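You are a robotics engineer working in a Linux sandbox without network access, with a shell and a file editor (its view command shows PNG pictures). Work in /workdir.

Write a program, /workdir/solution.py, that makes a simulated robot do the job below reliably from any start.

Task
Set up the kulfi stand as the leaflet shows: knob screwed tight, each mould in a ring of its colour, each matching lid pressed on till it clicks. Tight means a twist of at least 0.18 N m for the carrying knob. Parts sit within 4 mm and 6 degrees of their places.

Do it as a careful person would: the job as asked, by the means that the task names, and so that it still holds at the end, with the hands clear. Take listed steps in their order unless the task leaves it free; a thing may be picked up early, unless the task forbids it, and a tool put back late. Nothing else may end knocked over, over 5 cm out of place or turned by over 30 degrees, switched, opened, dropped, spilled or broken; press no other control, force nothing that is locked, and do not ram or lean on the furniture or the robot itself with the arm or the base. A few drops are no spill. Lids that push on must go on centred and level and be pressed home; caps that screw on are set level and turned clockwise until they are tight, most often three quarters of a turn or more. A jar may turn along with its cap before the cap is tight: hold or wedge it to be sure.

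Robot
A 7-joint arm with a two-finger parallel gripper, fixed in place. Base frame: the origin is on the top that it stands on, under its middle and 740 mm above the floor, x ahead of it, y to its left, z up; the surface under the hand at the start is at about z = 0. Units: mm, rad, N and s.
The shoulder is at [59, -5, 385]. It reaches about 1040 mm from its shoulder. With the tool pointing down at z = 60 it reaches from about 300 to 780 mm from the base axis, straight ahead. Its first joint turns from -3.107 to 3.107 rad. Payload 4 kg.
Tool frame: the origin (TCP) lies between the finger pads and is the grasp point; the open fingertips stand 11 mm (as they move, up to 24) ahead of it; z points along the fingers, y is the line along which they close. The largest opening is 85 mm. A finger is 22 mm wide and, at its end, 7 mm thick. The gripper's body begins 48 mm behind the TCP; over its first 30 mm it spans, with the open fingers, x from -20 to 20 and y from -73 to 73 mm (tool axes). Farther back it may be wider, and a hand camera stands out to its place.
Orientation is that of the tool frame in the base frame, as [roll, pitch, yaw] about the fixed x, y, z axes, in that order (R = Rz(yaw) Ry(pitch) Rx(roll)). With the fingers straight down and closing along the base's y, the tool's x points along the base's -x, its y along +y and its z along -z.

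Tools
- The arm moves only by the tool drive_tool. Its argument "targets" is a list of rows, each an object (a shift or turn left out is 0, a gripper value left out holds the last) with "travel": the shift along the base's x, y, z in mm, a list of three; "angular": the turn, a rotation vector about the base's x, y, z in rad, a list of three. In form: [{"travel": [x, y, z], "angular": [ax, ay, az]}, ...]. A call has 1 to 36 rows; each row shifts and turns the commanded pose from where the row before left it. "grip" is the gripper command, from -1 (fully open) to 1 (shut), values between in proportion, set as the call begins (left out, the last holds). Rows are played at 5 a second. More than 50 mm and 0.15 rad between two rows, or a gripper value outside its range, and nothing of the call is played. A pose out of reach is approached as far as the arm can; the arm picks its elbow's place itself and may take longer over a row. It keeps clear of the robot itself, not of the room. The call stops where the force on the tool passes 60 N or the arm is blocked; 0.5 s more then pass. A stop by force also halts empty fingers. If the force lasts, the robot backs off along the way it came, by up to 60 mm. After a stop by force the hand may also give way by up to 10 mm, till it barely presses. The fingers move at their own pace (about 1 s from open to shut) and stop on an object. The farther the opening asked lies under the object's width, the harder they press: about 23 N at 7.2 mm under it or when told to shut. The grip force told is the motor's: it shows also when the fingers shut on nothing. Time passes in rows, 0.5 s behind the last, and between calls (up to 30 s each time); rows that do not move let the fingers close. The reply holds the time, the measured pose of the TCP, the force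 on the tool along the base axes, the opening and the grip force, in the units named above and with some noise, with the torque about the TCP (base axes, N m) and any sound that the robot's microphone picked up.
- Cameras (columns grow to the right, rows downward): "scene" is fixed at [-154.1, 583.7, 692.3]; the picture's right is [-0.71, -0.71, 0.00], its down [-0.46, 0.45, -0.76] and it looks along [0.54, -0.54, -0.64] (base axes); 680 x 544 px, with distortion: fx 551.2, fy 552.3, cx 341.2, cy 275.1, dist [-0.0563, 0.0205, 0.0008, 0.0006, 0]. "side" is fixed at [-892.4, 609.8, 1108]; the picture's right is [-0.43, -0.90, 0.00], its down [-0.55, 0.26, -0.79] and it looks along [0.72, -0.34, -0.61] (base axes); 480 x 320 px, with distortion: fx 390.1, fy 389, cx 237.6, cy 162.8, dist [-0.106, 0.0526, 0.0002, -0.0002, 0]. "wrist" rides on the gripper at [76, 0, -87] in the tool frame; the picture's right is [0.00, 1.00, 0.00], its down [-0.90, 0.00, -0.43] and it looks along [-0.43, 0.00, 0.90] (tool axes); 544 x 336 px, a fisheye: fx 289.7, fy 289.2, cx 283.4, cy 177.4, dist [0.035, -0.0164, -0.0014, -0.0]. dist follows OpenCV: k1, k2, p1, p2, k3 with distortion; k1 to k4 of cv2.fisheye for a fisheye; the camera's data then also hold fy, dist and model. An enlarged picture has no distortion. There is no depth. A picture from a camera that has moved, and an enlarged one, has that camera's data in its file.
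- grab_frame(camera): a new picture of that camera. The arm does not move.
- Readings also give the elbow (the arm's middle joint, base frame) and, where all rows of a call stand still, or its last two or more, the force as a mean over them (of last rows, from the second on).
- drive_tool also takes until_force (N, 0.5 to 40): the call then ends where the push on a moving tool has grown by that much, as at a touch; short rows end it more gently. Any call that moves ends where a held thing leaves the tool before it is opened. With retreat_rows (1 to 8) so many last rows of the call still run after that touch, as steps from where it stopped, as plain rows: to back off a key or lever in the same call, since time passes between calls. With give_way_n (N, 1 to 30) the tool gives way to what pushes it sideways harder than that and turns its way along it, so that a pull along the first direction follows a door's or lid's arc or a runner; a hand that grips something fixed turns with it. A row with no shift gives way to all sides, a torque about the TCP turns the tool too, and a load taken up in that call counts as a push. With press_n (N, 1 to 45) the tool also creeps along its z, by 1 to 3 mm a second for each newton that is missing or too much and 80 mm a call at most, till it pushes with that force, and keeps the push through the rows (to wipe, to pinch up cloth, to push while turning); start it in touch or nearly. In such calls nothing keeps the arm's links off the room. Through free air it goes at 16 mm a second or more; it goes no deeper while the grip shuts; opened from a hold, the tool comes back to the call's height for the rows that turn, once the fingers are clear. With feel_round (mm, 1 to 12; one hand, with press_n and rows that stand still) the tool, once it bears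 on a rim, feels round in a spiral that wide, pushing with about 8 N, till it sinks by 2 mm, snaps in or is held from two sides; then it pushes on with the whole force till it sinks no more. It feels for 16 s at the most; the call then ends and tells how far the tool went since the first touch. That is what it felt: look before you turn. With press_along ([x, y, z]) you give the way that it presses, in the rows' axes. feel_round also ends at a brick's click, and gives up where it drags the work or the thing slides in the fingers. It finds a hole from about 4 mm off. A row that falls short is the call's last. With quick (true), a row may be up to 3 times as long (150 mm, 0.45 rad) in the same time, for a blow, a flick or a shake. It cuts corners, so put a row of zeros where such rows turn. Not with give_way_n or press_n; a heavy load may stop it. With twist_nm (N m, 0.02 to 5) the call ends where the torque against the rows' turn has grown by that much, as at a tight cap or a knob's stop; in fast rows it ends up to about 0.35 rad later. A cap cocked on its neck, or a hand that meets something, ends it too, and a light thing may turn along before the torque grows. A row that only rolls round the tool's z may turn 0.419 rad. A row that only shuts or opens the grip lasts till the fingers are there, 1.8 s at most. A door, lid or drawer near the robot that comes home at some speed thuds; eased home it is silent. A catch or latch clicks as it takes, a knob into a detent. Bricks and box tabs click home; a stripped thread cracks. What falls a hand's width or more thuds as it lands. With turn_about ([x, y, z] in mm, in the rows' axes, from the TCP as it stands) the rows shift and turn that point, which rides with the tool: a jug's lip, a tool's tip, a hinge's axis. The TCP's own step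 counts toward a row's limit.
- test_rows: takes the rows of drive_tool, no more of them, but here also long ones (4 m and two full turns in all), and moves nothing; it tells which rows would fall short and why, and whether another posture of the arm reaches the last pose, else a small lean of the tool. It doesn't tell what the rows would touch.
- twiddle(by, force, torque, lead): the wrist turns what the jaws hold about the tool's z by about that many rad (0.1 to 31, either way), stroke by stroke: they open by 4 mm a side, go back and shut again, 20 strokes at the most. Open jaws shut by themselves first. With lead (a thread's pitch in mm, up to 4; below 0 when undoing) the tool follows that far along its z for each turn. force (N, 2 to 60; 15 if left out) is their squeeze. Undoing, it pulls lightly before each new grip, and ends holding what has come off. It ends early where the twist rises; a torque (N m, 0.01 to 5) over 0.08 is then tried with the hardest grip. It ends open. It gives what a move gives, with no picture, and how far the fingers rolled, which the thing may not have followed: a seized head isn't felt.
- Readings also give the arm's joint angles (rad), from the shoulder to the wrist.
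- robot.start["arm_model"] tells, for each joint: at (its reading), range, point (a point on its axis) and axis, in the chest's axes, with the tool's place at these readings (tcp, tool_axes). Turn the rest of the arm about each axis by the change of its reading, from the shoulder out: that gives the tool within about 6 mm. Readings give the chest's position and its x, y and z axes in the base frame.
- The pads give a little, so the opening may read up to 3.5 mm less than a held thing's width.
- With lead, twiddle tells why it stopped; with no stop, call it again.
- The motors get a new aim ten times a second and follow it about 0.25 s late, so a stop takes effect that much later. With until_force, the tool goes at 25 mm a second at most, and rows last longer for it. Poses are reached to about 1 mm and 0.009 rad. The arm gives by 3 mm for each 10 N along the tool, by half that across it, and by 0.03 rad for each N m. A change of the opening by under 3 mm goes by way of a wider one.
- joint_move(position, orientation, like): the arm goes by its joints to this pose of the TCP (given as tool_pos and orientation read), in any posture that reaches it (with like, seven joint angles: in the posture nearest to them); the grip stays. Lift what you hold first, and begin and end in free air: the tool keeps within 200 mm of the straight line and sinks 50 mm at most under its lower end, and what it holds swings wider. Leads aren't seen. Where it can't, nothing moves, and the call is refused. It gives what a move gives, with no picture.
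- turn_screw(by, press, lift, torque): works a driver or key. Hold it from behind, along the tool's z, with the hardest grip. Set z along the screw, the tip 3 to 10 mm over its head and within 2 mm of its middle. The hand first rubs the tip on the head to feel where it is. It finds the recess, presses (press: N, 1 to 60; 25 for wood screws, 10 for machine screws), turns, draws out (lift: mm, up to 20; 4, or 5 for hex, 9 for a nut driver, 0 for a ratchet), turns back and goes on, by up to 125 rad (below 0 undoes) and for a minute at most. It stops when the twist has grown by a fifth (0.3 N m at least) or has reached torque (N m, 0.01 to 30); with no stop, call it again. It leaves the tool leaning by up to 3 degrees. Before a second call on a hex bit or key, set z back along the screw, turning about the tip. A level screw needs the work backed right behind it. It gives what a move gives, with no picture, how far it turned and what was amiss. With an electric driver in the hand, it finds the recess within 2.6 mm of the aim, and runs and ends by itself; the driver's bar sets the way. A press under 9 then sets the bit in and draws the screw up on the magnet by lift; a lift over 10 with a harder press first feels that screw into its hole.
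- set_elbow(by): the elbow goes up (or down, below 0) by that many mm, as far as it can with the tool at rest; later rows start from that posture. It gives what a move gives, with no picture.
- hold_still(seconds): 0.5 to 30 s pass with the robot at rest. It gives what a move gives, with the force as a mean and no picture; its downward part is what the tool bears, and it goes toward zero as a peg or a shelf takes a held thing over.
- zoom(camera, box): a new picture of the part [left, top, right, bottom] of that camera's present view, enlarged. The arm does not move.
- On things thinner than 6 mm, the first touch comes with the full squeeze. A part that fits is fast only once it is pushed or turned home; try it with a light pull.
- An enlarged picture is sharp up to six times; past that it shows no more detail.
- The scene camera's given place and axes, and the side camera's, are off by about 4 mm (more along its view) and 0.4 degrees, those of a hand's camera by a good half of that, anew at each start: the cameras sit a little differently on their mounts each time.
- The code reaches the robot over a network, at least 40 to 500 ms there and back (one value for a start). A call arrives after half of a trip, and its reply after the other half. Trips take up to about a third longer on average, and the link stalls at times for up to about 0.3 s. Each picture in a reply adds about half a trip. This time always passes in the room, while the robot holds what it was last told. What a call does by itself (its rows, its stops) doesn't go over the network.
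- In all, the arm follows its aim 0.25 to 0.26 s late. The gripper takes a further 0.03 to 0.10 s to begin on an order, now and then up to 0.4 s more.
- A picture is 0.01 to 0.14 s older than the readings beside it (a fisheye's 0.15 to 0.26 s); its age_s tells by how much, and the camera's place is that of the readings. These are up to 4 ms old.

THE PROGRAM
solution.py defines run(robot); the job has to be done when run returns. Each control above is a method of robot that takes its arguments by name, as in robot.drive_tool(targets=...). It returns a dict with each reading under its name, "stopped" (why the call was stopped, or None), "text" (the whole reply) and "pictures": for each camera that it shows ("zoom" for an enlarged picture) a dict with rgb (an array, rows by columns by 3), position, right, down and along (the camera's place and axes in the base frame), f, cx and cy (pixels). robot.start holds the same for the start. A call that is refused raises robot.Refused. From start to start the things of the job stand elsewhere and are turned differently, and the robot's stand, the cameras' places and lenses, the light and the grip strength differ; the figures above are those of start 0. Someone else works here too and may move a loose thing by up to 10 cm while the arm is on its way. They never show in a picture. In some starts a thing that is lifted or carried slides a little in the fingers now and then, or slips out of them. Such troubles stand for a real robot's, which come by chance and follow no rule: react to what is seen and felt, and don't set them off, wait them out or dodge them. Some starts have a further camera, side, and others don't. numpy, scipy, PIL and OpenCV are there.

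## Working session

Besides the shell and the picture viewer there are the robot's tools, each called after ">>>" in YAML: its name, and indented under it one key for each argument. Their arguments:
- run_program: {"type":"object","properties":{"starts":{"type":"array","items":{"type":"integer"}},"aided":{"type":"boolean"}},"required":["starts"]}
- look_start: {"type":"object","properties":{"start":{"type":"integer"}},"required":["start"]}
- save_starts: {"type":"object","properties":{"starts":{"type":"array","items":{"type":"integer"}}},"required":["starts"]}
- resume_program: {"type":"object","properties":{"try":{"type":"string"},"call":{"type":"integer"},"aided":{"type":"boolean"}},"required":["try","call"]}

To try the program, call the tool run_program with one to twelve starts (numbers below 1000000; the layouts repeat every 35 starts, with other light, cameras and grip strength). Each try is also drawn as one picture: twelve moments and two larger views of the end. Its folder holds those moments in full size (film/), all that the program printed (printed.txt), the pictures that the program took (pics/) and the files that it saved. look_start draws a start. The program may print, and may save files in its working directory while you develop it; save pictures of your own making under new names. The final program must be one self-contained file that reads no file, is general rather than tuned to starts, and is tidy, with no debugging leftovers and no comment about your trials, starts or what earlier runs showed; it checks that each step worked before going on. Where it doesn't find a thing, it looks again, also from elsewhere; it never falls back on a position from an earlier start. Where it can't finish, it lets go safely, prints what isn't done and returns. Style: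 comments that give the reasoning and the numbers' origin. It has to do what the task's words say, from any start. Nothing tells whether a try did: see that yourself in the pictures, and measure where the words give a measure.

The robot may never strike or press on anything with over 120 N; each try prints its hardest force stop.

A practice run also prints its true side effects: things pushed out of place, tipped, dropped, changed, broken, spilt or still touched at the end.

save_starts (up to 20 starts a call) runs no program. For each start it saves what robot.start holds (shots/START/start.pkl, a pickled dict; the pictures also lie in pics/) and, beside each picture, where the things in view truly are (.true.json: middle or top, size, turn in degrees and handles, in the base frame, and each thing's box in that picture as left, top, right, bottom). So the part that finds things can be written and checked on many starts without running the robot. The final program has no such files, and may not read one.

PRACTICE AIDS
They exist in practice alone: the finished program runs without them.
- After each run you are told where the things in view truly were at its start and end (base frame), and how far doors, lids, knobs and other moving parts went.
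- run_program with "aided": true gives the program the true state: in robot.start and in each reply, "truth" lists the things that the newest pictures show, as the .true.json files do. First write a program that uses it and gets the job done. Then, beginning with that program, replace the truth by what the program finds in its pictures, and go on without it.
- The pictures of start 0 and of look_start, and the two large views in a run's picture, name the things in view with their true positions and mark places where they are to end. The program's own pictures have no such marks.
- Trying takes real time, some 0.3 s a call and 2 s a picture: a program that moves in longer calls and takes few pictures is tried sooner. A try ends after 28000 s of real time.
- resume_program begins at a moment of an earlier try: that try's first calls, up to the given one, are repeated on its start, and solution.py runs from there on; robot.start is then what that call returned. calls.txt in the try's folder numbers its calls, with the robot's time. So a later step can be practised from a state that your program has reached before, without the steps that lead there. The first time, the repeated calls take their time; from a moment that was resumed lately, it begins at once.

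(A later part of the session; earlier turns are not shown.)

```bash
cd /workdir && cat src/p60_job.py
```

```text
# ---------------------------------------------------------------- the job

APPROACH = 18    # how much wider than a part the fingers open to take it
HOVER = 125      # the TCP's height for a look at a part: the fingertips clear the moulds
PITCH = 1.25     # the knob sinks 7.5 mm in its six turns
TIGHT = 0.24     # N m: the 0.18 asked for, with room for the reading's noise
TABLE = ((-200, -800), (1050, 800))    # the part of the table that the arm can reach
# Distances and bearings of spots that cover it, each for 300 mm round.
SEARCH_SPOTS = ((330, 0), (330, -1.1), (330, 1.1), (680, -0.3), (680, 0.3), (680, -0.9), (680, 0.9))


def lookout(ahead, spin):
    """A pose on an arc that is always free: nearer than the hand starts, higher than the leaflet,
    and ending short of the robot's mast."""
    ahead = np.clip(ahead, -1.7, 1.7)
    return np.r_[(SHOULDER + 390 * level(ahead))[:2], 330, ahead + spin, 0]


class Job:
    def __init__(self, robot):
        self.robot, self.arm = robot, Arm(robot)
        self.bench, self.room, self.mount = None, None, np.zeros(6)
        scene = robot.start["pictures"]["scene"]    # the fixed camera is aimed at the middle of the work
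        self.aim = bearing(scene["position"] - scene["along"] * scene["position"][2] / scene["along"][2] - SHOULDER)
        self.table = []         # spots known to be table
        self.ring_colours = []
        self.held = None        # the part in the hand, in the tool frame,
        self.tries = 0          # and how often it was taken to the stand
        self.lost = []          # parts that may not be where they were last seen,
        self.searches = 0       # and how often the first of them was looked for
        self.tight = False
        self.upset = False      # whether the last step went wrong
        self.stand_lost = False

    # ---- moving

    def move(self, goal):
        arm, start = self.arm, self.arm.pose
        if self.bench:
            arm.follow(self.bench.route(start, goal, hand_points(arm.state["opening"], self.held)))
        else:
            # Nothing is known of the table yet, so it goes up and along the free arc.
            ends = np.array([start, goal])
            ahead = bearing(ends[:, :3] - SHOULDER)
            arc = np.linspace(*np.stack([ahead, ends[:, 3] - ahead], 1), 2 + int(np.ptp(ahead) / 0.5))
            self.rise(300)
            arm.follow([*(lookout(*stop) for stop in arc[1:-1]), goal])
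        arm.raise_elbow()

    def unwind(self):
        """Takes the plain posture. With the upper arm upright and the hand in line with the forearm,
        the joints can turn over without swinging the hand far. The robot does this only with an
        empty hand. Returns whether the hand has moved."""
        arm, ahead = self.arm, float(np.clip(bearing(self.arm.tcp - SHOULDER), -0.9, 0.9))
        if self.held or not arm.twisted:
            return False
        self.move(lookout(ahead, 0) + np.r_[15 * level(ahead) - 30 * UP, 0, 0.45])
        with suppress(self.robot.Refused):    # the twisted posture serves too, only less well
            arm.state = self.robot.joint_move(position=arm.state["tool_pos"], orientation=arm.state["orientation"],
                                              like=[ahead, 0.2, 0, 2.25, 0, 0.25, 0])
        return True

    def travel(self, goal):
        self.move(goal)
        if self.unwind():
            self.move(goal)

    def rise(self, z):
        """Straight up until the TCP is at least this high."""
        pose = self.arm.pose
        if pose[2] < z - 1:
            self.arm.follow([raised(pose, z - pose[2])])

    def side(self):
        """On which side of the arm the camera is: 1 or -1."""
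        return np.copysign(1, self.arm.pose[3] - bearing(self.arm.tcp - SHOULDER))

    def go_round(self, spot, z):
        """Takes the camera to three sides of a spot in turn, or as near as reach and room allow."""
        ahead, side = bearing(spot - SHOULDER), self.side()
        for spin, higher in ((1.9 * side, 20), (0, -20), (-1.9 * side, 0)):
            poses = np.linspace([*spot[:2], z + higher, ahead + spin, 0], lookout(ahead, spin), 30)
            gaps = self.bench.clearance(poses, hand_points(self.arm.state["opening"], self.held))
            self.travel(next(iter(poses[(posture(poses)[2] > 0.15) & (gaps > 16)]), poses[-1]))
            yield

    # ---- looking

    def picture(self, things=(), margin=22):
        """A picture of the hand's camera; enlarged to just hold these things, if any are given."""
        arm = self.arm
        if things:
            position, axes = arm.tcp + CAMERA @ arm.axes, CAMERA_AXES @ arm.axes
            lens = View(dict(self.robot.start["pictures"]["wrist"], position=position,
                             right=axes[0], down=axes[1], along=axes[2]))
            pixels = lens.project(np.concatenate([t.world(t.edges(position)[0]) for t in things]))
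            low = np.clip(pixels.min(0) - margin, 0, lens.size - 60)
            box = np.r_[low, np.clip(pixels.max(0) + margin, low + 60, lens.size)].astype(int).tolist()
            picture = self.robot.zoom(camera="wrist", box=box)["pictures"]["zoom"]
        else:
            picture = self.robot.grab_frame(camera="wrist")["pictures"]["wrist"]
        view = View(picture, self.mount, (arm.tcp, arm.axes, arm.state["opening"]))
        if self.bench:
            view.blank(self.bench.leaflet.corners())    # its drawings look like parts
        return view

    def sweep(self):
        """Pictures along the free arc, there and back with the camera on either side of the hand,
        where its wide angle spans the table."""
        side, views = self.side(), []
        there = side * np.linspace(0.8, -0.8, 5)
        for offsets, spin in ((there, side), ((there[1:] + there[:-1])[::-1] / 2, -side)):
            for offset in offsets:
                self.travel(lookout(self.aim + offset, spin * np.pi / 2))
                views.append(self.picture())
        return views

    def survey(self):
        """Finds the leaflet, the stand, the parts and the walls."""
        self.bench = None
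        self.unwind()
        views = self.sweep()
        self.room = Plan(views, (-400, -1000), (1200, 1000), 4)
        leaflet = find_leaflet(self.room)
        for view in views:
            view.blank(leaflet.corners())
        stands = self.room.candidates(STAND)
        if not stands:
            raise Trouble("the stand was not found")
        bench = self.bench = Bench(leaflet, stands[0][1])
        self.locate_stand(views, lost=True)
        log('leaflet', leaflet.at, np.degrees(leaflet.turn), 'stand', self.bench.stand.at)  # dev
        views = views + self.calibrate()
        for view in views:
            view.remount(self.mount)
        found = find_parts(Plan(views, *TABLE, 2), PARTS, bench.built)
        for kind in PARTS:
            for colour in kind.colours:
                count = kind.count // len(kind.colours)
                parts = [t for t in found if t.kind is kind and t.colour == colour][:count]
                bench.loose += parts
                self.lost += [Thing(kind, bench.stand.at, colour=colour) for _ in range(count - len(parts))]
        bench.walls = find_walls(self.room, leaflet, bench.things())
        self.table = [thing.at for thing in bench.things()]
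        log('found', len(found), len(self.bench.loose), [(int(np.degrees(bearing(n))), int(d)) for n, d in self.bench.walls]); report(self)  # dev

    def calibrate(self):
        """The camera sits a few mm off on its mount. Seen from three sides the stand must come out
        at one spot, which gives the error. Returns wide pictures from those three poses."""
        for _ in range(3):
            wide, close, spots = [], [], []
            for _ in self.go_round(self.bench.stand.at, 170):
                wide.append(self.picture())
                self.locate_stand(wide[-1:])
                close.append(self.picture([self.bench.stand]))
                spots.append(self.bench.stand.at)
            stand = replace(self.bench.stand, at=np.mean(spots, 0))

            def build(v):
                return [stand.moved([v[0], v[1], 0], v[2] * UP)]
            values, share = fit(close, build, [8, 8, 0.1, 3, 3, 3, 0.005, 0.005, 0.005],
                                (20, 10, 6, 3, 1.5, 1, 0.7), remount=True)
            log('calibrate', values[:6], values[6:] * 1000, share)  # dev
            if share > 0.7:    # less, and it was moved between the pictures
                self.mount, self.bench.built = values[3:], build(values)
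                self.locate_stand(close)
                return wide
        raise Trouble("the camera could not be calibrated")

    def load(self):
        """What the hand holds, in the base frame, as a list."""
        return [carried(self.held, self.arm.tcp, self.arm.axes)] if self.held else []

    def fit_stand(self, views, shift=np.zeros(3), turn=0, reaches=(6, 3, 1.5, 1), play=0):
        """Fits the stand with all that is on it; with `play`, it is turned by about that against the rest.
        Returns the share of edges matched and the things."""
        built = self.bench.built

        def build(v):
            return [t.moved(shift + [v[0], v[1], 0], (turn + v[2] + play * (1 + v[3]) * (t.kind is STAND)) * UP,
                            built[0].at) for t in built]
        values, share = fit(views, build, [8, 8, 0.1, 1.5], reaches, self.bench.loose + self.load())
        return share, build(values)

    def locate_stand(self, views, lost=False):
        """Finds the stand where it was, or else wherever someone has put it."""
        # A seat has edges 2 mm apart, so the fit can catch a wrong one, 0.03 rad round the stand.
        share, built = max((self.fit_stand(views, turn=turn) for turn in (0, -0.03, 0.03)), key=lambda f: f[0])
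        if lost or share < 0.45:
            at = self.bench.stand.at
            spots = [at] + [t.at for _, t in Plan(views, at[:2] - 240, at[:2] + 240, 2).candidates(STAND)[:2]]
            views = sorted(views, key=lambda view: norm(view.eye - at))[:3]
            spots = [self.fit_stand(views, spot - at, 0, (6, 3))[1][0].at for spot in spots]
            share, built = max((self.fit_stand(views, spot - at, turn, (2, 1))
                                for spot in spots for turn in np.arange(-10, 10) * SIXTH / 20), key=lambda f: f[0])
        log('   stand', built[0].at, '%.1f %.2f' % (np.degrees(built[0].turn), share), 'truth', truth(self, built[0]))  # dev
        self.stand_lost = share < 0.38
        if self.stand_lost:
            raise Trouble("the stand is not to be seen")
        self.bench.built = built

    def notice(self):
        """Looks round under the hand and brings the standing parts there up to date. Returns those seen."""
        view, bench = self.picture(), self.bench
        middle = self.arm.tcp[:2]
        stand_edge = bench.stand.world(STAND.face[0][:, 0])
        if view.sees(stand_edge).mean() > 0.7 and norm(middle - bench.stand.at[:2]) < 220:
            self.locate_stand([view])
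        standing = [thing for thing in bench.loose if thing.standing]
        found = find_parts(Plan([view], middle - 230, middle + 230, 1.5), {thing.kind for thing in standing},
                           [thing for thing in bench.things() if thing not in standing])
        pairs = [(norm(new.at - old.at), new, old) for new in found for old in standing
                 if new.kind is old.kind and new.colour in (old.colour, "pale")]
        seen = []
        for distance, new, old in sorted(pairs, key=lambda pair: pair[0]):
            # Someone may have moved it by 100 mm, but to believe that takes a clear sight of it.
            clear = new.colour == old.colour and view.sees(new.world(new.edges(view.eye)[0])).mean() > 0.8
            if distance < (130 if clear else 8) and new in found and old not in seen:
                log('   seen', new, new.at, 'shift %.1f' % distance, 'err', truth(self, new))  # dev
                old.at, old.axes = new.at, new.axes
                found.remove(new)
                seen.append(old)
        return seen

    def lose(self, part):
        (self.bench.loose if part in self.bench.loose else self.bench.built).remove(part)
        self.lost.append(part)

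    def search(self, part):
        """Looks for a lost part round where it was, each further time at another spot of the table,
        and makes sure from close by."""
        bench, others = self.bench, self.bench.things()
        spots = [SHOULDER * [1, 1, 0] + far * level(self.aim + offset) for far, offset in SEARCH_SPOTS]
        spots = [part.at, *sorted(spots, key=lambda spot: norm(spot - part.at))]
        spot = spots[self.searches % len(spots)]
        self.searches += 1
        self.rise(HOVER)
        self.arm.grip(OPEN)
        views = [self.picture() for _ in self.go_round(spot, 240)]
        found, share = find_strayed(Plan(views, spot[:2] - 330, spot[:2] + 330, 2), part, self.places(part), others)
        log('search', part, spot, '->', found and (found.middle, found.axes[2], share, truth(self, found, True)))  # dev
        if found:
            views = [self.picture([found], margin=50) for _ in self.go_round(found.middle, 160 + found.middle[2] / 2)]
            found, share = best_guess(views, [found, *lies(found, found.middle)], others)
            log('   close', found and (found.middle, found.axes[2], share, truth(self, found, True)))  # dev
        if share < 0.55:
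            raise Trouble(f"the {part} is not near {spot[:2].round()}")
        self.lost.remove(part)
        self.searches = 0
        for goal in self.places(found):
            # A lid that has slid over its mould's rim stands up to 7 mm proud until it clicks.
            if norm((found.at - goal.at) / [3, 3, 7 if found.kind is LID else 3]) < 1 and found.axes[2, 2] > 0.997 \
                    and (found.kind is not RACK or abs(wrap(found.turn - goal.turn, SIXTH)) < 0.07):
                return self.accept(goal, views, clicked=False)
        if abs(found.lowest) < 4:
            found = found.moved(-found.lowest * UP)    # it rests on the table
        if found.standing:
            found = fit_standing(views, Thing(part.kind, found.middle * [1, 1, 0], rot(found.turn * UP).T, part.colour),
                                 (2, 1), others)[0]
        bench.loose.append(found)
        bench.walls = find_walls(self.room, bench.leaflet, bench.things())

    def measure_held(self, view):
        """Fits how the part sits in the fingers, which may have let it slide or swing."""
        arm, (thing,) = self.arm, self.load()
        pivot = thing.world(UP * thing.kind.grip_z)

        def attempt(slid, swung):
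            # One picture shows distance poorly, so the height is held to the value tried.
            def build(v):
                return [thing.moved(v[:3] - slid * UP, (v[3:] + [0, swung, 0]) @ arm.axes, pivot)]
            values, share = fit([view], build, [2, 2, 0.15 + 0.7 * (slid != 0), 0.015, 0.08, 0.08], (3, 1.5, 1, 0.7))
< truncated lines 274-405 >
...f kind is RACK else 2]:
            low = held.leaning(lean, 0, np.zeros(3))
            for spot in self.open_spots(max(kind.radius, kind.height * (lean != 0))):
                # It is aimed 6 mm high, in case a fingertip comes down first.
                poses = placings(held, Thing(kind, raised(spot, low.at[2] - low.lowest + 6)), lean=lean)
                for group in np.array_split(poses, 5 if lean else 1):
                    merit, pose = bench.best(group, kind.width + kind.release, arm.pose[3])
                    if merit > -np.inf:
                        options.append((merit, pose, carried(held, raised(pose[:3], -6), tool_axes(pose))))
            if options:
                break
        else:
            raise Trouble(f"there is no room to set the {held} down")
        options = sorted(options, key=lambda option: -option[0])[:14 if lean else 4]
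        merit, pose, part = max(options, key=lambda option: option[0] + max(self.best_grip(option[2])[0], -99))
        log('set down', held, lean, part.at, merit, pose)  # dev
        bench.failed.append(pose)
        self.travel(raised(pose, 20))
        arm.shift(-40 * UP, until_force=3)
        self.check_hold()
        bench.failed.pop()
        part = self.let_go()
        (self.lost if lean else bench.loose).append(part if lean else Thing(kind, part.at * [1, 1, 0], rot(part.turn * UP).T, part.colour))
        self.rise(HOVER + 20)

    # ---- putting in

    def sight(self):
        """Brings the held part over its place and measures both. Returns the pose that seats it, and the goal."""
        arm, bench, kind = self.arm, self.bench, self.held.kind
        for _ in range(4):
            merit, pose, goal = self.best_place(self.held, arm.pose[3])
            log('place', goal, goal and goal.at, 'merit %.1f' % merit, pose)  # dev
            if merit == -np.inf:
                return None, None
            bench.failed.append(pose)
            # Clear of the post and the moulds; a lid is held aside, over the knob, to show the rim.
            aside = np.r_[-25 * level(pose[3]), 0, 0]
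            self.travel(raised(pose + aside, 146 - kind.seat) if kind is LID else raised(pose, 104 - kind.seat))
            self.check_hold()
            view = self.picture(self.load() + bench.built)
            self.measure_held(view)
            share, built = self.fit_stand([view])
            log('   stand', built[0].at, '%.1f %.2f' % (np.degrees(built[0].turn), share), 'truth', truth(self, built[0]))  # dev
            if share < 0.45:
                self.locate_stand([self.picture()])
            else:
                bench.built = built
            for k, mould in enumerate(bench.built):
                if kind is LID and mould.kind is MOULD and norm((mould.at - goal.at)[:2]) < 10:
                    bench.built[k] = self.measure_fitted([view], mould, 0.1) or mould
            now = min(self.places(self.held), key=lambda place: norm(place.at - goal.at))
            poses = placings(self.held, now, [pose[3]])
            near = norm((poses[0] - pose) * [1, 1, 0, 50, 100]) < 15
            if near and bench.best(poses, kind.width + kind.release, 0)[0] > -np.inf:
                return poses[0], now
            bench.failed.pop()
        raise Trouble("the stand does not stay put")

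    def insert(self, pose, kind):
        """Lowers the held part into its place by touch. Returns whether it clicked."""
        arm = self.arm
        above = raised(pose, kind.entry + 3 - kind.seat)
        arm.follow([raised(pose, arm.tcp[2] - pose[2]), above], until_force=6)
        arm.settle(above, self.held.at)
        arm.sounds = ""

        def proud():
            return arm.tcp[2] - pose[2]

        def lower():
            touch = arm.shift(-(proud() + 6) * UP, until_force=4)
            self.check_hold()
            return touch

        touched = lower()
        if kind is MOULD:
            # Slid along the seat's rim, its foot would stick; so it is lifted and tried a little aside.
            for aside in 2.5 * level(SIXTH * np.array([0, 3, 1, 4, 2, 5])):
                if proud() > 2.8:
                    log('   peck at %.1f' % proud())  # dev
                    arm.shift(5 * UP)
                    arm.settle(raised(pose, proud()) + np.r_[aside, 0, 0], self.held.at, within=0.8)
                    touched = lower()
        elif proud() > 3 and "snap" not in arm.sounds:    # it bears on a rim
            log('   feel at %.1f' % proud())  # dev
            arm.drive(np.zeros((3, 6)), press_n=10, feel_round=4, press_along=[0, 0, -1])
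        if kind is LID and touched and proud() < 5 and "snap" not in arm.sounds:
            arm.shift(-8 * UP, until_force=15)    # at about 17 N it would slide in the fingers
        self.check_hold()
        log('   inserted %.1f' % (self.load()[0].at[2] - kind.seat), arm.sounds)  # dev
        clicked = kind is LID and "snap" in arm.sounds
        if not clicked and not (touched and proud() < 3):
            raise Trouble(f"the {self.held} did not go home")
        return clicked

    def put_in(self):
        """Puts the held part on the stand. False if that cannot be done with this grip."""
        arm, bench, kind = self.arm, self.bench, self.held.kind
        pose, goal = self.sight()
        if goal is None:
            return False
        clicked = self.insert(pose, kind)
        bench.failed.pop()
        if kind is KNOB:
            bench.built.append(goal)
            self.screw_down(free=4.5)
        else:
            self.let_go()
            self.accept(goal, [], clicked)
        return True

    def look_at_stand(self):
        """A close picture of the stand from above, where the hand has just let go."""
        bench = self.bench
        self.rise(max(thing.at[2] + thing.kind.height for thing in bench.built[:1] + bench.built[-1:]) + 75)
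        views = [self.picture(bench.built)]
        self.locate_stand(views)
        return views

    def accept(self, part, views, clicked):
        """Takes a part to be in its place, if the pictures agree; with none given, it takes one."""
        bench = self.bench
        bench.built.append(part)
        try:
            views = views or self.look_at_stand()
            found = self.measure_fitted(views, bench.built[-1], 2.5)
            log('   done', part, 'clicked', clicked, 'truth', truth(self, found or part, True))  # dev
            if not found and not clicked:
                raise Trouble(f"the {part} is not to be seen in its place")
            if part.kind is MOULD and norm(found.axes[2, :2]) > 0.04:    # a seated one leans by half of that at most
                print(f"the {part} stands askew; putting it in anew")
                bench.built.pop()
                bench.loose.append(found)
            elif part.kind is MOULD:
                bench.built[-1] = self.measure_fitted(views, bench.built[-1], 0.1) or bench.built[-1]
            if part.kind is LID and not clicked:
                self.press(bench.built[-1])
        except Trouble:
            self.lose(bench.built[-1])
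            raise

    def press(self, lid):
        """Presses a lid that has not clicked with the shut fingers."""
        arm = self.arm
        arm.grip(0)
        poses = np.concatenate([with_tilt(bearing(lid.at - SHOULDER) + HEADINGS, tilt) for tilt in TILTS[:9]])
        x, _, z = tool_axes(poses).transpose(1, 0, 2)    # the fingertips' lowest edge goes 12 mm over its middle
        poses[:, :3] = lid.world(UP * (LID.height + 12)) - fingertip(0) * z + 11 * np.sign(poses[:, 4:]) * x
        merit, pose = self.bench.best(poses, 0, arm.pose[3])
        if merit == -np.inf:
            raise Trouble(f"there is no room to press the {lid}")
        self.travel(pose)
        arm.settle(pose, within=1)
        arm.sounds = ""
        arm.shift(-24 * UP, until_force=25)
        log('   pressed', arm.tcp[2] - pose[2] + 12, arm.sounds)  # dev
        if "snap" not in arm.sounds and abs(arm.tcp[2] - pose[2] + 12) > 1.5:
            raise Trouble(f"the {lid} does not click")
        self.rise(pose[2] + 50)

    def screw_down(self, free):
        """Turns the knob on its thread clockwise, stroke by stroke, until it is tight.
        After the turns that are sure to be `free` it goes slowly, so that the stop comes in time."""
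        arm, bench, turned = self.arm, self.bench, 0.0
        knob = bench.built[-1]
        ahead = bearing(knob.at - SHOULDER)
        while not self.tight:
            if turned > 9 * 2 * np.pi:    # the thread takes about six turns
                self.lose(bench.built[-1])
                raise Trouble("the knob does not get tight")
            if not self.held:
                pose = np.r_[grips(knob, 0)[0, :3], ahead + 1.8, 0]
                if norm(pose[:3] - arm.tcp) > 10:
                    arm.grip(KNOB.width + APPROACH)
                    self.travel(raised(pose, 50))
                    arm.follow([pose], until_force=6)
                else:
                    arm.follow([np.r_[pose[:3], arm.pose[3], 0]])
                    arm.roll(pose[3] - arm.pose[3])
                    arm.raise_elbow()
                arm.settle(pose, within=1)
                self.shut_on(knob)
            try:
                pace, start = 0.3 if turned < free * 2 * np.pi else 0.1, arm.pose
                rows = [[0, 0, -PITCH * pace / (2 * np.pi), 0, 0, -pace]] * min(int((start[3] - ahead + 1.8) / pace), 36)
                axis = self.load()[0].world(UP * KNOB.grip_z) - arm.tcp
                if rows and arm.drive(rows, twist_nm=0.12, turn_about=axis.tolist()):
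                    self.check_hold()
                    self.tight = self.tighten()
                turned += max(start[3] - arm.pose[3], 0.5)
                log('   turned %.2f' % (turned / 2 / np.pi), truth(self, knob, True))  # dev
            finally:
                part = self.let_go()
            knob = replace(knob, at=np.r_[part.world(UP * KNOB.grip_z)[:2], part.at[2]])
        bench.built[-1] = replace(bench.built[-1], at=raised(bench.stand.at, RACK.seat + RACK.height))

    def inspect_frame(self):
        """The rack has some degrees of play on the post until the knob is tight. The moulds' seats
        can glare from one side, so their turn against the rack is measured from three."""
        bench = self.bench
        views = self.look_at_stand()
        views += [self.picture(bench.built) for _ in self.go_round(bench.stand.at, 200)]
        self.locate_stand(views)
        fits = [self.fit_stand(views, reaches=(1.5, 1, 0.7), play=play) for play in np.linspace(-0.05, 0.05, 6)]
        log('   play', *('%.1f %.1f %.3f |' % (np.degrees(b[0].turn), np.degrees(b[2].turn), s) for s, b in fits), truth(self, bench.stand, True), truth(self, bench.built[2], True))  # dev
        bench.built = max(fits, key=lambda f: f[0])[1]
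        if not self.measure_fitted(views, bench.built[-1], 2.5):
            self.tight = False
            raise Trouble("the knob does not sit on the rack")
        self.ring_colours = ring_colours(views, bench.built[-2], bench.things(bench.built[-2]))

    def tighten(self):
        """Turns on in small steps until the wrist feels the torque asked for."""
        arm, felt = self.arm, []
        for step in range(14):
            felt.append(arm.state["wrist_torque"][2])
            if step and min(felt[-2:]) > TIGHT:
                log('   tight', felt)  # dev
                return True
            # A light press helps the table to hold the loose stand.
            arm.drive([[0, 0, -0.4 * (arm.state["force"][2] < 5), 0, 0, -0.04]])
        log('   not tight', felt)  # dev
        return False

    # ---- the whole

    def recover(self):
        """After trouble: frees the hand, lifts it by touch and, if need be, finds the stand again."""
        arm = self.arm
        if not self.held and arm.asked == 0:
            arm.grip(arm.state["opening"] + 8)
        arm.shift(np.clip(180 - arm.tcp[2], 1, 100) * UP, until_force=10)
        if self.slipped():
            print(f"the {self.held} was dropped")
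            self.lost += self.load()
            self.held = None
        self.unwind()
        if self.table and self.stand_lost:
            self.locate_stand([self.picture() for _ in self.go_round(self.bench.stand.at, 230)])
        self.upset = False

    def to_do(self):
        """The kinds of part not yet on the stand, one entry for each part, in the leaflet's order."""
        built = [thing.kind for thing in self.bench.built] if self.bench else []
        return [kind for kind in PARTS for _ in range(kind.count - built.count(kind))]

    def step(self):
        if self.upset:
            self.recover()
        elif not self.table:
            self.survey()
        elif self.held:
            self.tries += 1
            if self.tries > 3 or not self.put_in():
                self.tries = 0
                self.set_down()
        elif self.lost:
            self.search(self.lost[0])
        elif KNOB not in self.to_do() and not self.tight:
            self.screw_down(free=0)
        elif self.tight and not self.ring_colours:
            self.inspect_frame()
        else:
            # A part that has fallen comes first, else the nearest that can be gripped well.
            parts = sorted((thing for thing in self.bench.loose if thing.kind is self.to_do()[0]),
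                           key=lambda thing: (thing.standing, norm(thing.at - self.bench.stand.at)))
            merits = {}
            for part in parts:
                merits[part] = self.best_grip(part)[0] + 80 * (not part.standing)
                if merits[part] > 8:
                    break
            self.pick(max(merits, key=merits.get))

    def leave(self):
        """Puts down what is still held and takes the hand away."""
        if self.held and not self.slipped():
            try:
                self.set_down()
            except Trouble:
                self.arm.shift(-self.arm.tcp[2] * UP, until_force=3)
                self.let_go()
        self.rise(280)


def run(robot):
    robot = Spy(robot)  # dev
    job = Job(robot)
    robot.job = job  # dev
    left, idle = len(job.to_do()), 0
    # Even a part that has to be searched out and turned over twice takes only a dozen steps.
    while job.to_do() and idle < 30:
        try:
            job.step()
        except (Trouble, robot.Refused) as trouble:
            print(f"{trouble}; looking again")
            print('   at call', robot.n); log('TROUBLE', trouble)  # dev
            job.upset = True
        left, idle = min(left, len(job.to_do())), 0 if len(job.to_do()) < left else idle + 1
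    try:
        job.leave()
    except (Trouble, robot.Refused) as trouble:
        print(f"the hand could not be taken away: {trouble}")
    undone = [kind.name for kind in job.to_do()] + ["tightening the knob"] * (not job.tight)
    print("not done: " + ", ".join(undone) if undone else "the stand is set up")
```

```bash
cd /workdir && sed -n 272,408p src/p60_job.py
```

```text
                return [thing.moved(v[:3] - slid * UP, (v[3:] + [0, swung, 0]) @ arm.axes, pivot)]
            values, share = fit([view], build, [2, 2, 0.15 + 0.7 * (slid != 0), 0.015, 0.08, 0.08], (3, 1.5, 1, 0.7))
            return share - 0.1 * (slid != 0) - 0.1 * abs(swung), build(values)[0]

        share, found = attempt(0, 0)
        if share < 0.7:
            share, found = max((attempt(slid, swung) for slid in (0, 3, 6, 9, 13, -4)
                                for swung in (0, -0.15, 0.15, -0.35, 0.35)), key=lambda f: f[0])
        log('   held', found, 'moved', (found.at - thing.at) @ arm.axes.T, 'axis', found.axes[2] @ arm.axes.T - self.held.axes[2], '%.2f' % share, 'err', truth(self, found))  # dev
        if share < 0.45:
            raise Trouble(f"the {thing} is not to be made out in the hand")
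        self.held = replace(found, at=(found.at - arm.tcp) @ arm.axes.T, axes=found.axes @ arm.axes.T)

    def measure_fitted(self, views, part, rise):
        """Fits a part on the stand, free to lean and to stand proud by about `rise`. None if it is not there."""
        def build(v):
            return [part.moved(v[:3], [v[3], v[4], 0])]
        play = 0.04 if part.kind is MOULD else 0.015    # a mould can rock in its ring
        others = [thing for thing in self.bench.things(part) if thing.kind is not RACK]
        values, share = fit(views, build, [0.8, 0.8, rise, play, play], (3, 2, 1.5, 1, 0.7), others + self.load())
        log('   fitted', part, values[:3], values[3:], '%.2f' % share, 'err', truth(self, build(values)[0]))  # dev
        return build(values)[0] if share > 0.4 and norm(values[:3]) < 4 else None

    # ---- picking up

    def places(self, part):
        """Where the part may go on the stand."""
        stand, kind, built = self.bench.stand, part.kind, self.bench.built
        if kind is MOULD:
            spots = [stand.world(ring) for ring, colour in zip(RINGS, self.ring_colours) if colour == part.colour]
        elif kind is LID:
            spots = [t.world(UP * MOULD.height) for t in built if t.kind is MOULD and t.colour == part.colour]
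        else:
            spots = [stand.at]
        return [Thing(kind, raised(spot, kind.seat - spot[2]), stand.axes, part.colour) for spot in spots
                if not any(t.kind is kind and norm((t.at - spot)[:2]) < 20 for t in built)]

    def best_place(self, held, heading):
        """The merit, the pose and the goal of the best way to put a held part on the stand."""
        options = [(-np.inf, None, None)]
        for goal in self.places(held):
            poses = placings(held, goal)
            # The knob is turned about its own axis, which must be about the tool's.
            if abs(poses[0, 4]) < (0.15 if held.kind is KNOB else 0.75):
                options.append((*self.bench.best(poses, held.kind.width + held.kind.release, heading), goal))
        return max(options, key=lambda option: option[0])

    def best_grip(self, part):
        """The merit and the pose of the best grip on a loose part. One that does not also serve for
        putting it on the stand comes second, for the part has to be set down and gripped anew;
        one from which it cannot even be stood upright comes last."""
        best = (-np.inf, None)
        for tilt in TILTS:
            if best[0] > 22 - tilt_cost(tilt):
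                break
            merit, pose = self.bench.best(grips(part, tilt), part.kind.width + APPROACH, self.arm.pose[3], part)
            if merit > best[0] and part.distance(pose[:3] + BODY @ tool_axes(pose)).min() > 3:
                held = in_hand(part, pose[:3], tool_axes(pose))
                needed = upright_tilt(held.axes[2])
                merit += np.clip(self.best_place(held, pose[3])[0] - 18, -22, 0) - 40 * max(abs(needed - 0.1) - 0.75, 0)
                best = max(best, (merit, pose), key=lambda option: option[0])
        return best

    def pick(self, part):
        """Looks at the part from just above, where it must still be, and then takes it.
        One that does not stand has only just been searched out."""
        arm, bench, kind = self.arm, self.bench, part.kind
        arm.grip(kind.width + APPROACH)
        for _ in range(4):
            merit, pose = self.best_grip(part)
            log('pick', part, part.at, 'merit %.1f' % merit, pose)  # dev
            if merit == -np.inf:
                raise Trouble(f"there is no room to grip the {part}")
            bench.failed.append(pose)    # until it has worked
            self.travel(raised(pose, max(HOVER - pose[2], 55)))
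            before = part.at
            if part.standing and part not in self.notice():
                self.lose(part)
                raise Trouble(f"the {part} is not where it was")
            pose[:3] += part.at - before
            if norm(part.at - before) < 10 and bench.best(pose[None], arm.asked, 0, part)[0] > -np.inf:
                break
            bench.failed.pop()
        else:
            raise Trouble(f"the {part} does not stay put")
        if not part.standing:
            self.lose(part)    # should the grip fail, it may have rolled
        above = raised(pose, max(2 * part.middle[2] - part.lowest + 8 + fingertip(arm.asked) - pose[2], 15))
        arm.follow([above], until_force=6)
        arm.settle(above, within=1.2)
        if arm.shift(pose[:3] - arm.tcp, until_force=6):
            raise Trouble(f"the fingers touched something beside the {part}")
        self.shut_on(part)
        (bench.loose if part.standing else self.lost).remove(part)
        bench.failed.pop()
        self.tries = 0
        on_stand = norm((part.middle - bench.stand.at)[:2]) < STAND.radius + 25
        self.rise(arm.tcp[2] + max(100 * on_stand - part.lowest, 18))

    def shut_on(self, part):
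        self.arm.grip(0)
        if abs(self.arm.state["opening"] + 1 - part.kind.width) > 4:    # the pads give by up to 3.5 mm
            raise Trouble(f"the {part} is not between the fingers")
        self.held = in_hand(part, self.arm.tcp, self.arm.axes)

    def slipped(self):
        return self.held and self.arm.state["opening"] < self.held.kind.width / 2

    def check_hold(self):
        if self.slipped():
            raise Trouble(f"the {self.held} slipped out of the fingers")

    def let_go(self):
        (part,), self.held = self.load(), None
        self.arm.grip(part.kind.width + part.kind.release)
        return part

    def open_spots(self, radius):
        """Spots between the stand and where the parts were: the most open first, at a handy reach."""
        bench = self.bench
        spots = np.linspace(bench.stand.at, self.table, 12)[3:].reshape(-1, 3)
        spots = np.concatenate([spots, (spots + np.roll(spots, 1, 0)) / 2])
        room = np.min([bench.room_distance(spots + 20 * UP) - 30, robot_distance(spots + 60 * UP) - 30,
                       *(t.distance(spots + 5 * UP) for t in bench.things())], 0) - radius
        comfort = np.minimum(room, 70) - 0.3 * np.maximum(np.abs(norm((spots - SHOULDER)[:, :2]) - 480) - 90, 0)
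        order = np.argsort(0.03 * norm(spots - self.arm.tcp) - comfort)
        return spots[order[room[order] > 12][:40:4]]

    def set_down(self):
        """Sets the held part down on the table, so that it can be gripped anew: upright, or else on its
        side, a quarter turn from upright. Of the ways to do so it takes that with the best next grip."""
        arm, bench, held, kind = self.arm, self.bench, self.held, self.held.kind
        options = []
        for lean in (0, np.copysign(kind.lying, upright_tilt(held.axes[2])))[:1 if kind is RACK else 2]:
            low = held.leaning(lean, 0, np.zeros(3))
            for spot in self.open_spots(max(kind.radius, kind.height * (lean != 0))):
                # It is aimed 6 mm high, in case a fingertip comes down first.
```

```bash
cd /workdir && cat src/p00_head.py src/p10_arm.py src/p50_bench.py
```

```text
"""Sets up the kulfi stand: spacer, ring rack, knob, six moulds, six lids, in the leaflet's order.

Everything is found with the hand's camera, by pulling edge models of the parts onto the pictures.
Each part is looked at just before it is gripped, again in the hand just before it is put in,
and once more when it has been let go. Units: mm, rad, N; base frame unless said otherwise.
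"""
from contextlib import suppress
from dataclasses import dataclass, field, replace
from functools import cache
from itertools import islice

import cv2
import numpy as np
from scipy.spatial.transform import Rotation

UP = np.array([0.0, 0.0, 1.0])
SIXTH = np.pi / 3


class Trouble(Exception):
    """A step did not work."""


def rot(vector):
    return cv2.Rodrigues(np.asarray(vector, float))[0]


def norm(vectors):
    return np.linalg.norm(vectors, axis=-1)


def unit(vectors):
    return vectors / (norm(vectors)[..., None] + 1e-12)


def level(bearing):
    """Level unit vectors with these bearings."""
    return np.stack([np.cos(bearing), np.sin(bearing), np.zeros_like(bearing, float)], -1)


def bearing(vectors):
    return np.arctan2(vectors[..., 1], vectors[..., 0])


def wrap(angle, period=2 * np.pi):
    return (angle + period / 2) % period - period / 2


def block(*ranges):
    """27 points that span a box."""
    return np.stack(np.meshgrid(*(np.linspace(low, high, 3) for low, high in ranges)), -1).reshape(-1, 3)


def raised(pose, by):
    """The pose or point, `by` mm higher."""
    return pose + by * np.eye(np.shape(pose)[-1])[2]


# ---------------------------------------------------------------- the arm
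# A pose is [x, y, z, heading, tilt]: the TCP, the bearing of the hand's camera from it, and the
# turn about the fingers' closing line, which always stays level (above 0 the camera rises).

SHOULDER = np.array([60.0, 0.0, 385.0])            # on the first joint's axis
UPPER_ARM, FOREARM, WRIST = 421.0, 314.5, 309.5    # between the joints of the arm's model
CAMERA = np.array([76.0, 0.0, -87.0])              # in the tool frame, with right, down and along
CAMERA_AXES = np.array([[0, 1, 0], [-0.903, 0, -0.43], [-0.43, 0, 0.903]])
OPEN = 85.0


def tool_axes(poses):
    """The tool's x, y and z, as rows."""
    out, tilt = level(poses[..., 3]), poses[..., 4, None]
    return np.stack([out * np.cos(tilt) + UP * np.sin(tilt), np.cross(out, UP),
                     out * np.sin(tilt) - UP * np.cos(tilt)], -2)


def fingertip(opening):
    """How far the fingertips stand ahead of the TCP: they swing on links of 57.5 mm."""
    return np.sqrt(57.5 ** 2 - (opening / 2 - 5.5) ** 2) - 33


def finger(opening):
    """Sections through a finger from tip to palm, each as its four corners in the tool frame.
    The tip is 22 by 7 mm; the rest was measured in pictures of the hand."""
    tip, y = fingertip(opening), opening / 2
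    sections = [(tip, y, y + 7, 11), (tip - 6, y, y + 13, 11), (tip - 30, y, y + 18, 11),
                (tip - 42, y, y + 32, 20), (-65, 0, 62 + 0.16 * opening, 20), (-90, 0, 60, 20)]
    return np.array([[(-x, inner, z), (-x, outer, z), (x, outer, z), (x, inner, z)]
                     for z, inner, outer, x in sections])


def posture(poses):
    """The arm with its elbow up: elbow, wrist, and how far (rad) its joints are from their ends."""
    axes = tool_axes(poses)
    wrist = poses[..., :3] - WRIST * axes[..., 2, :]
    span, way = norm(wrist - SHOULDER), unit(wrist - SHOULDER)
    side = unit(np.cross(UP, way))
    bend = np.arccos(np.clip((span ** 2 - UPPER_ARM ** 2 - FOREARM ** 2) / (2 * UPPER_ARM * FOREARM), -1, 1))
    rise = np.arctan2(FOREARM * np.sin(bend), UPPER_ARM + FOREARM * np.cos(bend))[..., None]
    elbow = SHOULDER + UPPER_ARM * (way * np.cos(rise) + np.cross(way, side) * np.sin(rise))
    spin = poses[..., 3] - bearing(wrist - SHOULDER)
    # The elbow ends at 2.53 and is slow when nearly straight; the last joint ends at 3.05, but
    # drifts by some tenths as the elbow swings.
    return elbow, wrist, np.min([4 * (2.52 - bend), bend - 0.4, 2.75 - np.abs(spin)], axis=0)


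class Arm:
    """Moves start from the measured pose, so a call that ends early cannot mislead the next."""

    def __init__(self, robot):
        self.robot, self.state = robot, robot.start
        self.asked = OPEN    # the opening last asked for
        self.sounds = ""

    @property
    def tcp(self):
        return np.array(self.state["tool_pos"], float)

    @property
    def axes(self):
        return Rotation.from_euler("xyz", self.state["orientation"]).as_matrix().T

    @property
    def pose(self):
        _, y, z = self.axes
        heading = np.arctan2(y[0], -y[1])
        near = bearing(self.tcp - SHOULDER) + sum(self.state["joint angles"][4::2])
        return np.array([*self.tcp, near + wrap(heading - near), np.arctan2(z @ level(heading), -z[2])])

    def drive(self, rows, **options):
        """Plays rows of [shift, turn]. Returns why it stopped, or None."""
        self.state = self.robot.drive_tool(
            targets=[{"travel": row[:3], "angular": row[3:]} for row in np.array(rows, float).tolist()],
            **options)
        self.sounds += str(self.state.get("heard", ""))
        for key in self.state:
            if key.startswith("out of reach") or "leant on" in key:
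                raise Trouble(key)
        return self.state["stopped"]

    def rows(self, path):
        """Rows along straight legs; a leg begins and ends at half pace to keep its corners."""
        poses = [self.pose]
        for goal in path:
            start = poses[-1]
            change = goal - start
            count = max(norm(change[:3]) / 46, norm(change[3:]) / 0.135)    # a row: 50 mm, 0.15 rad
            pace = np.ones(1) if count < 0.5 else np.r_[0.5, np.ones(int(np.ceil(count - 1))), 0.5]
            poses += list(start + change * (np.cumsum(pace) / pace.sum())[:, None])
        poses = np.array(poses)
        axes = tool_axes(poses)
        axes[0] = self.axes
        turns = Rotation.from_matrix(axes[1:].transpose(0, 2, 1) @ axes[:-1]).as_rotvec()
        return np.hstack([np.diff(poses[:, :3], axis=0), turns])

    def follow(self, path, **options):
        """Goes through free air; any stop is trouble. It ends with two still rows, since a picture
        is up to 0.26 s older than the camera's place that comes with it."""
        rows = np.vstack([self.rows(path), np.zeros((2, 6))])
        for part in np.array_split(rows, -(-len(rows) // 36)):
            if self.drive(part, **options):
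                raise Trouble(self.state["stopped"])

    def shift(self, by, step=25, **options):
        count = max(1, int(np.ceil(norm(by) / step)))
        return self.drive([np.r_[by / count, 0, 0, 0]] * count, **options)

    def roll(self, by):
        """Turns the upright tool about its own axis, for which a row may be 0.419 rad."""
        count = int(abs(by) / 0.35) + 1
        if self.drive([np.r_[0, 0, 0, -self.axes[2] * by / count]] * count):
            raise Trouble(self.state["stopped"])

    def settle(self, pose, point=np.zeros(3), within=0.5):
        """Takes out the 1 to 3 mm that the joints' friction leaves, at a point in the tool frame."""
        goal = pose[:3] + point @ tool_axes(pose)
        for _ in range(5):
            error = goal - self.tcp - point @ self.axes
            if norm(error * [1, 1, 0.4]) < within:
                return
            if self.shift(0.7 * error):
                raise Trouble(self.state["stopped"])

    def grip(self, opening):
        self.asked = opening
        self.drive([np.zeros(6)], grip=float(np.clip(1 - 2 * opening / OPEN, -1, 1)))

    def raise_elbow(self):
        """The elbow swings aside as the hand turns; the checks for reach and room assume it up."""
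        if self.state["elbow"][2] < posture(self.pose)[0][2] - 60 or abs(self.state["joint angles"][2]) > 1.1:
            self.state = self.robot.set_elbow(by=300)

    @property
    def twisted(self):
        """Whether the shoulder or the wrist has flipped over, which leaves little room to turn."""
        joints = self.state["joint angles"]
        return abs(joints[2]) > 1.1 or (abs(joints[4]) > 1.6 and joints[5] < -0.2)

# ---------------------------------------------------------------- the bench, and ways through it

# The hand behind its fingers, in the tool frame, as measured in the scene camera's pictures:
# palm, body and wrist, the plug at the back, the camera, and the housing above the camera.
BODY = np.concatenate([block((-20, 20), (-38, 38), (-85, -48)),
                       *(circle(z, 40 if z > -200 else 48)[::6, 0] for z in range(-85, -341, -30)),
                       block((-56, -35), (-18, 18), (-115, -75)), block((62, 99), (-18, 18), (-114, -77)),
                       block((35, 79), (-46, 46), (-170, -120))])
HEADINGS = np.radians(np.arange(-150, 151, 7.5))    # tried from the bearing of the arm
TILTS = sorted(0.12 * np.arange(-6, 10), key=abs)    # beyond these, camera or plug meet the table


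def hand_points(opening, held=None):
    """Points on the surface of the hand and of what it holds, in the tool frame."""
    corners = finger(opening)
    loops = np.concatenate([corners, (corners + np.roll(corners, 1, 1)) / 2], 1)
    points = np.linspace(loops[:-1], loops[1:], 3, endpoint=False).reshape(-1, 3)
    load = [held.world(held.edges(CAMERA)[0][::3])] if held else []
    return np.concatenate([points, points * [1, -1, 1], BODY, *load])


def in_hand(thing, tcp, axes):
    """A thing in the frame of the tool that shuts on it, which squares and centres it between the fingers."""
    thing = replace(thing, at=(thing.at - tcp) @ axes.T, axes=thing.axes @ axes.T)
    gripped = thing.world(UP * thing.kind.grip_z)
    return thing.moved(-gripped * [0, 1, 0], np.cross(thing.axes[2], thing.axes[2] * [1, 0, 1]), gripped)


def upright_tilt(axis):
    """The hand's tilt at which a thing with this axis, in the tool frame, is upright."""
    return np.arctan2(axis[..., 0], -axis[..., 2])


def tilt_cost(tilt):
    """A strong tilt may flip the wrist over, and lets a part swing in the fingers."""
    return 10 * abs(tilt) + 25 * tilt ** 2


def with_tilt(headings, tilt):
    return np.stack([0 * headings] * 3 + [headings, 0 * headings + tilt], -1)


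def grips(thing, tilt):
    """Poses that hold a thing with this tilt and close square to its axis. If it leans, the hand
    leans the same way, so that less tilt is needed to bring it upright."""
    kind, ahead = thing.kind, bearing(thing.at - SHOULDER)
    poses = with_tilt(ahead + np.r_[HEADINGS, wrap(bearing(thing.axes[2]) - ahead + np.array([0, np.pi]))], tilt)
    axis = tool_axes(poses) @ thing.axes[2]
    square, needed = np.abs(axis[:, 1]) < 0.1, np.abs(upright_tilt(axis))
    poses = poses[square & (needed < needed[square].min() + 0.3)]
    tip = thing.world(UP * kind.grip_z) + kind.depth * tool_axes(poses)[:, 2]
    # The fingertips' lower corners stay 2.5 mm over the table, or over the rack's spokes.
    tip[:, 2] = np.maximum(tip[:, 2], (thing.at[2] + 9 if kind is RACK else 2.5) + 11 * abs(np.sin(tilt)))
    poses[:, :3] = tip - fingertip(kind.width) * tool_axes(poses)[:, 2]
    return poses


def placings(held, goal, headings=None, lean=0):
    """Poses that bring the held thing to the goal's place, upright or else leaning toward the hand's
    camera; the rack fits at every sixth of a turn."""
    tilt, ahead = upright_tilt(held.axes[2]) - lean, bearing(goal.at - SHOULDER)
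    headings = ahead + HEADINGS if headings is None else np.array(headings)
    if held.kind is RACK:
        turned = bearing(held.axes[0] @ tool_axes(np.array([0, 0, 0, 0, tilt])))
        headings = np.unique((headings + wrap(goal.turn - turned - headings, SIXTH)).round(5))
    poses = with_tilt(headings, tilt)
    poses[:, :3] = goal.at - held.at @ tool_axes(poses)
    return poses


def carried(held, tcp, axes):
    """A held thing in the base frame."""
    return replace(held, at=tcp + held.at @ axes, axes=held.axes @ axes)


class Bench:
    """What is known of the table: the room, the stand with the parts fitted to it, the loose parts."""

    def __init__(self, leaflet, stand):
        self.leaflet, self.walls = leaflet, []
        self.built, self.loose = [stand], []
        self.failed = []    # poses from which a step went wrong
        self.random = np.random.default_rng(0)

    @property
    def stand(self):
        return self.built[0]

    def things(self, without=None):
        return [thing for thing in self.built + self.loose if thing is not without]

    def room_distance(self, points):
        """From the leaflet and the walls, less the 5 mm by which their places may be off."""
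        return np.min([self.leaflet.distance(points), *(far - points @ normal for normal, far in self.walls)], 0) - 5

    def clearance(self, poses, points, without=None):
        """For each pose, the least gap round these tool points and the forearm."""
        world = poses[:, None, :3] + points @ tool_axes(poses)
        gaps = np.minimum(self.room_distance(world), robot_distance(world) - 5)
        gaps = np.minimum(gaps, np.where(world[..., 2] < 1.5, 0, np.inf))
        for thing in self.things(without):
            near = (np.abs(world - thing.middle) < max(thing.kind.radius, thing.kind.height / 2) + 30).all(-1)
            gaps[near] = np.minimum(gaps[near], thing.distance(world[near]))
        forearm = np.linspace(*posture(poses)[:2], 6, axis=1)
        return np.minimum(gaps.min(1), self.room_distance(forearm).min(1) - 50)

    def best(self, poses, opening, heading, without=None):
        """The best of these poses to come down to from above, with its merit (-inf if none will do):
        room round the hand counts most, then room in the joints, then little tilt and little turning."""
        slack = np.minimum(posture(poses)[2], posture(raised(poses, 100))[2])
        poses, slack = poses[slack > 0], slack[slack > 0]
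        if not len(poses):
            return -np.inf, None
        gap = np.min([self.clearance(raised(poses, z), hand_points(opening), without) for z in (0, 25, 70)], 0)
        merit = np.where(gap > 1, 8 * np.log(np.clip(gap, 1, 16)), -np.inf) + 15 * np.minimum(slack, 0.35) \
            - tilt_cost(poses[:, 4]) - 0.7 * np.abs(poses[:, 3] - heading)
        for pose in self.failed:
            merit -= 12 * np.exp(-norm((poses - pose) / [60, 60, 60, 0.5, 0.2]) ** 2)
        return merit.max(), poses[merit.argmax()]

    def is_clear(self, path, points, tight):
        """Whether the legs are in reach and keep 14 mm of room; near the two ends, `tight` will do."""
        poses = np.concatenate([np.linspace(a, b, int(norm((b - a) * [1, 1, 1, 110, 250]) / 18) + 2)
                                for a, b in zip(path, path[1:])])
        slack = posture(poses)[2]
        if slack.min() < min(0, slack[0] - 0.02):
            return False
        aside = norm((poses[:, None] - poses[[0, -1]]) * [1, 1, 0, 110, 250])
        return (self.clearance(poses, points) >= np.minimum((tight + aside / 6).min(1), 14)).all()

    def route(self, start, goal, points):
        """The shortest clear way: straight, or up, across and down. Some of the ways tried go round
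        by a point drawn at random, and some first step aside, as from under the robot's base plate."""
        over = np.array([self.clearance(raised(np.array([start, goal]), z), points) for z in range(0, 121, 8)])
        tight = np.maximum(over.min(0) - 1.5, np.minimum(over[0] - 1.5, 1))    # never tighter than at the ends
        paths = [[start, goal]]
        for k in range(480):
            height = max(start[2], goal[2]) + min(k // 4 * 12, self.random.uniform(0, 220))
            aside = [start + np.r_[self.random.normal(0, 55, 2), 0, 0, 0]] if k % 4 == 3 else []
            ends = [raised(pose, height - pose[2]) for pose in (*(aside or [start]), goal)]
            via = ends[0] + (ends[1] - ends[0]) * np.repeat(self.random.uniform([0.2, 0], [0.8, 1]), [3, 2])
            via[:2] += self.random.normal(0, 80, 2)
            paths.append([start, *aside, ends[0], *([via] if k % 4 in (1, 2) else []), ends[1], goal])
        paths.sort(key=lambda path: norm(np.diff(path, axis=0) * [1, 1, 1, 200, 200]).sum() + 30 * len(path))
        for path in paths:
            if self.is_clear(path, points, tight):
                return [pose for before, pose in zip(path, path[1:]) if norm(pose - before) > 1e-6]
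        raise Trouble("there is no clear way")
```

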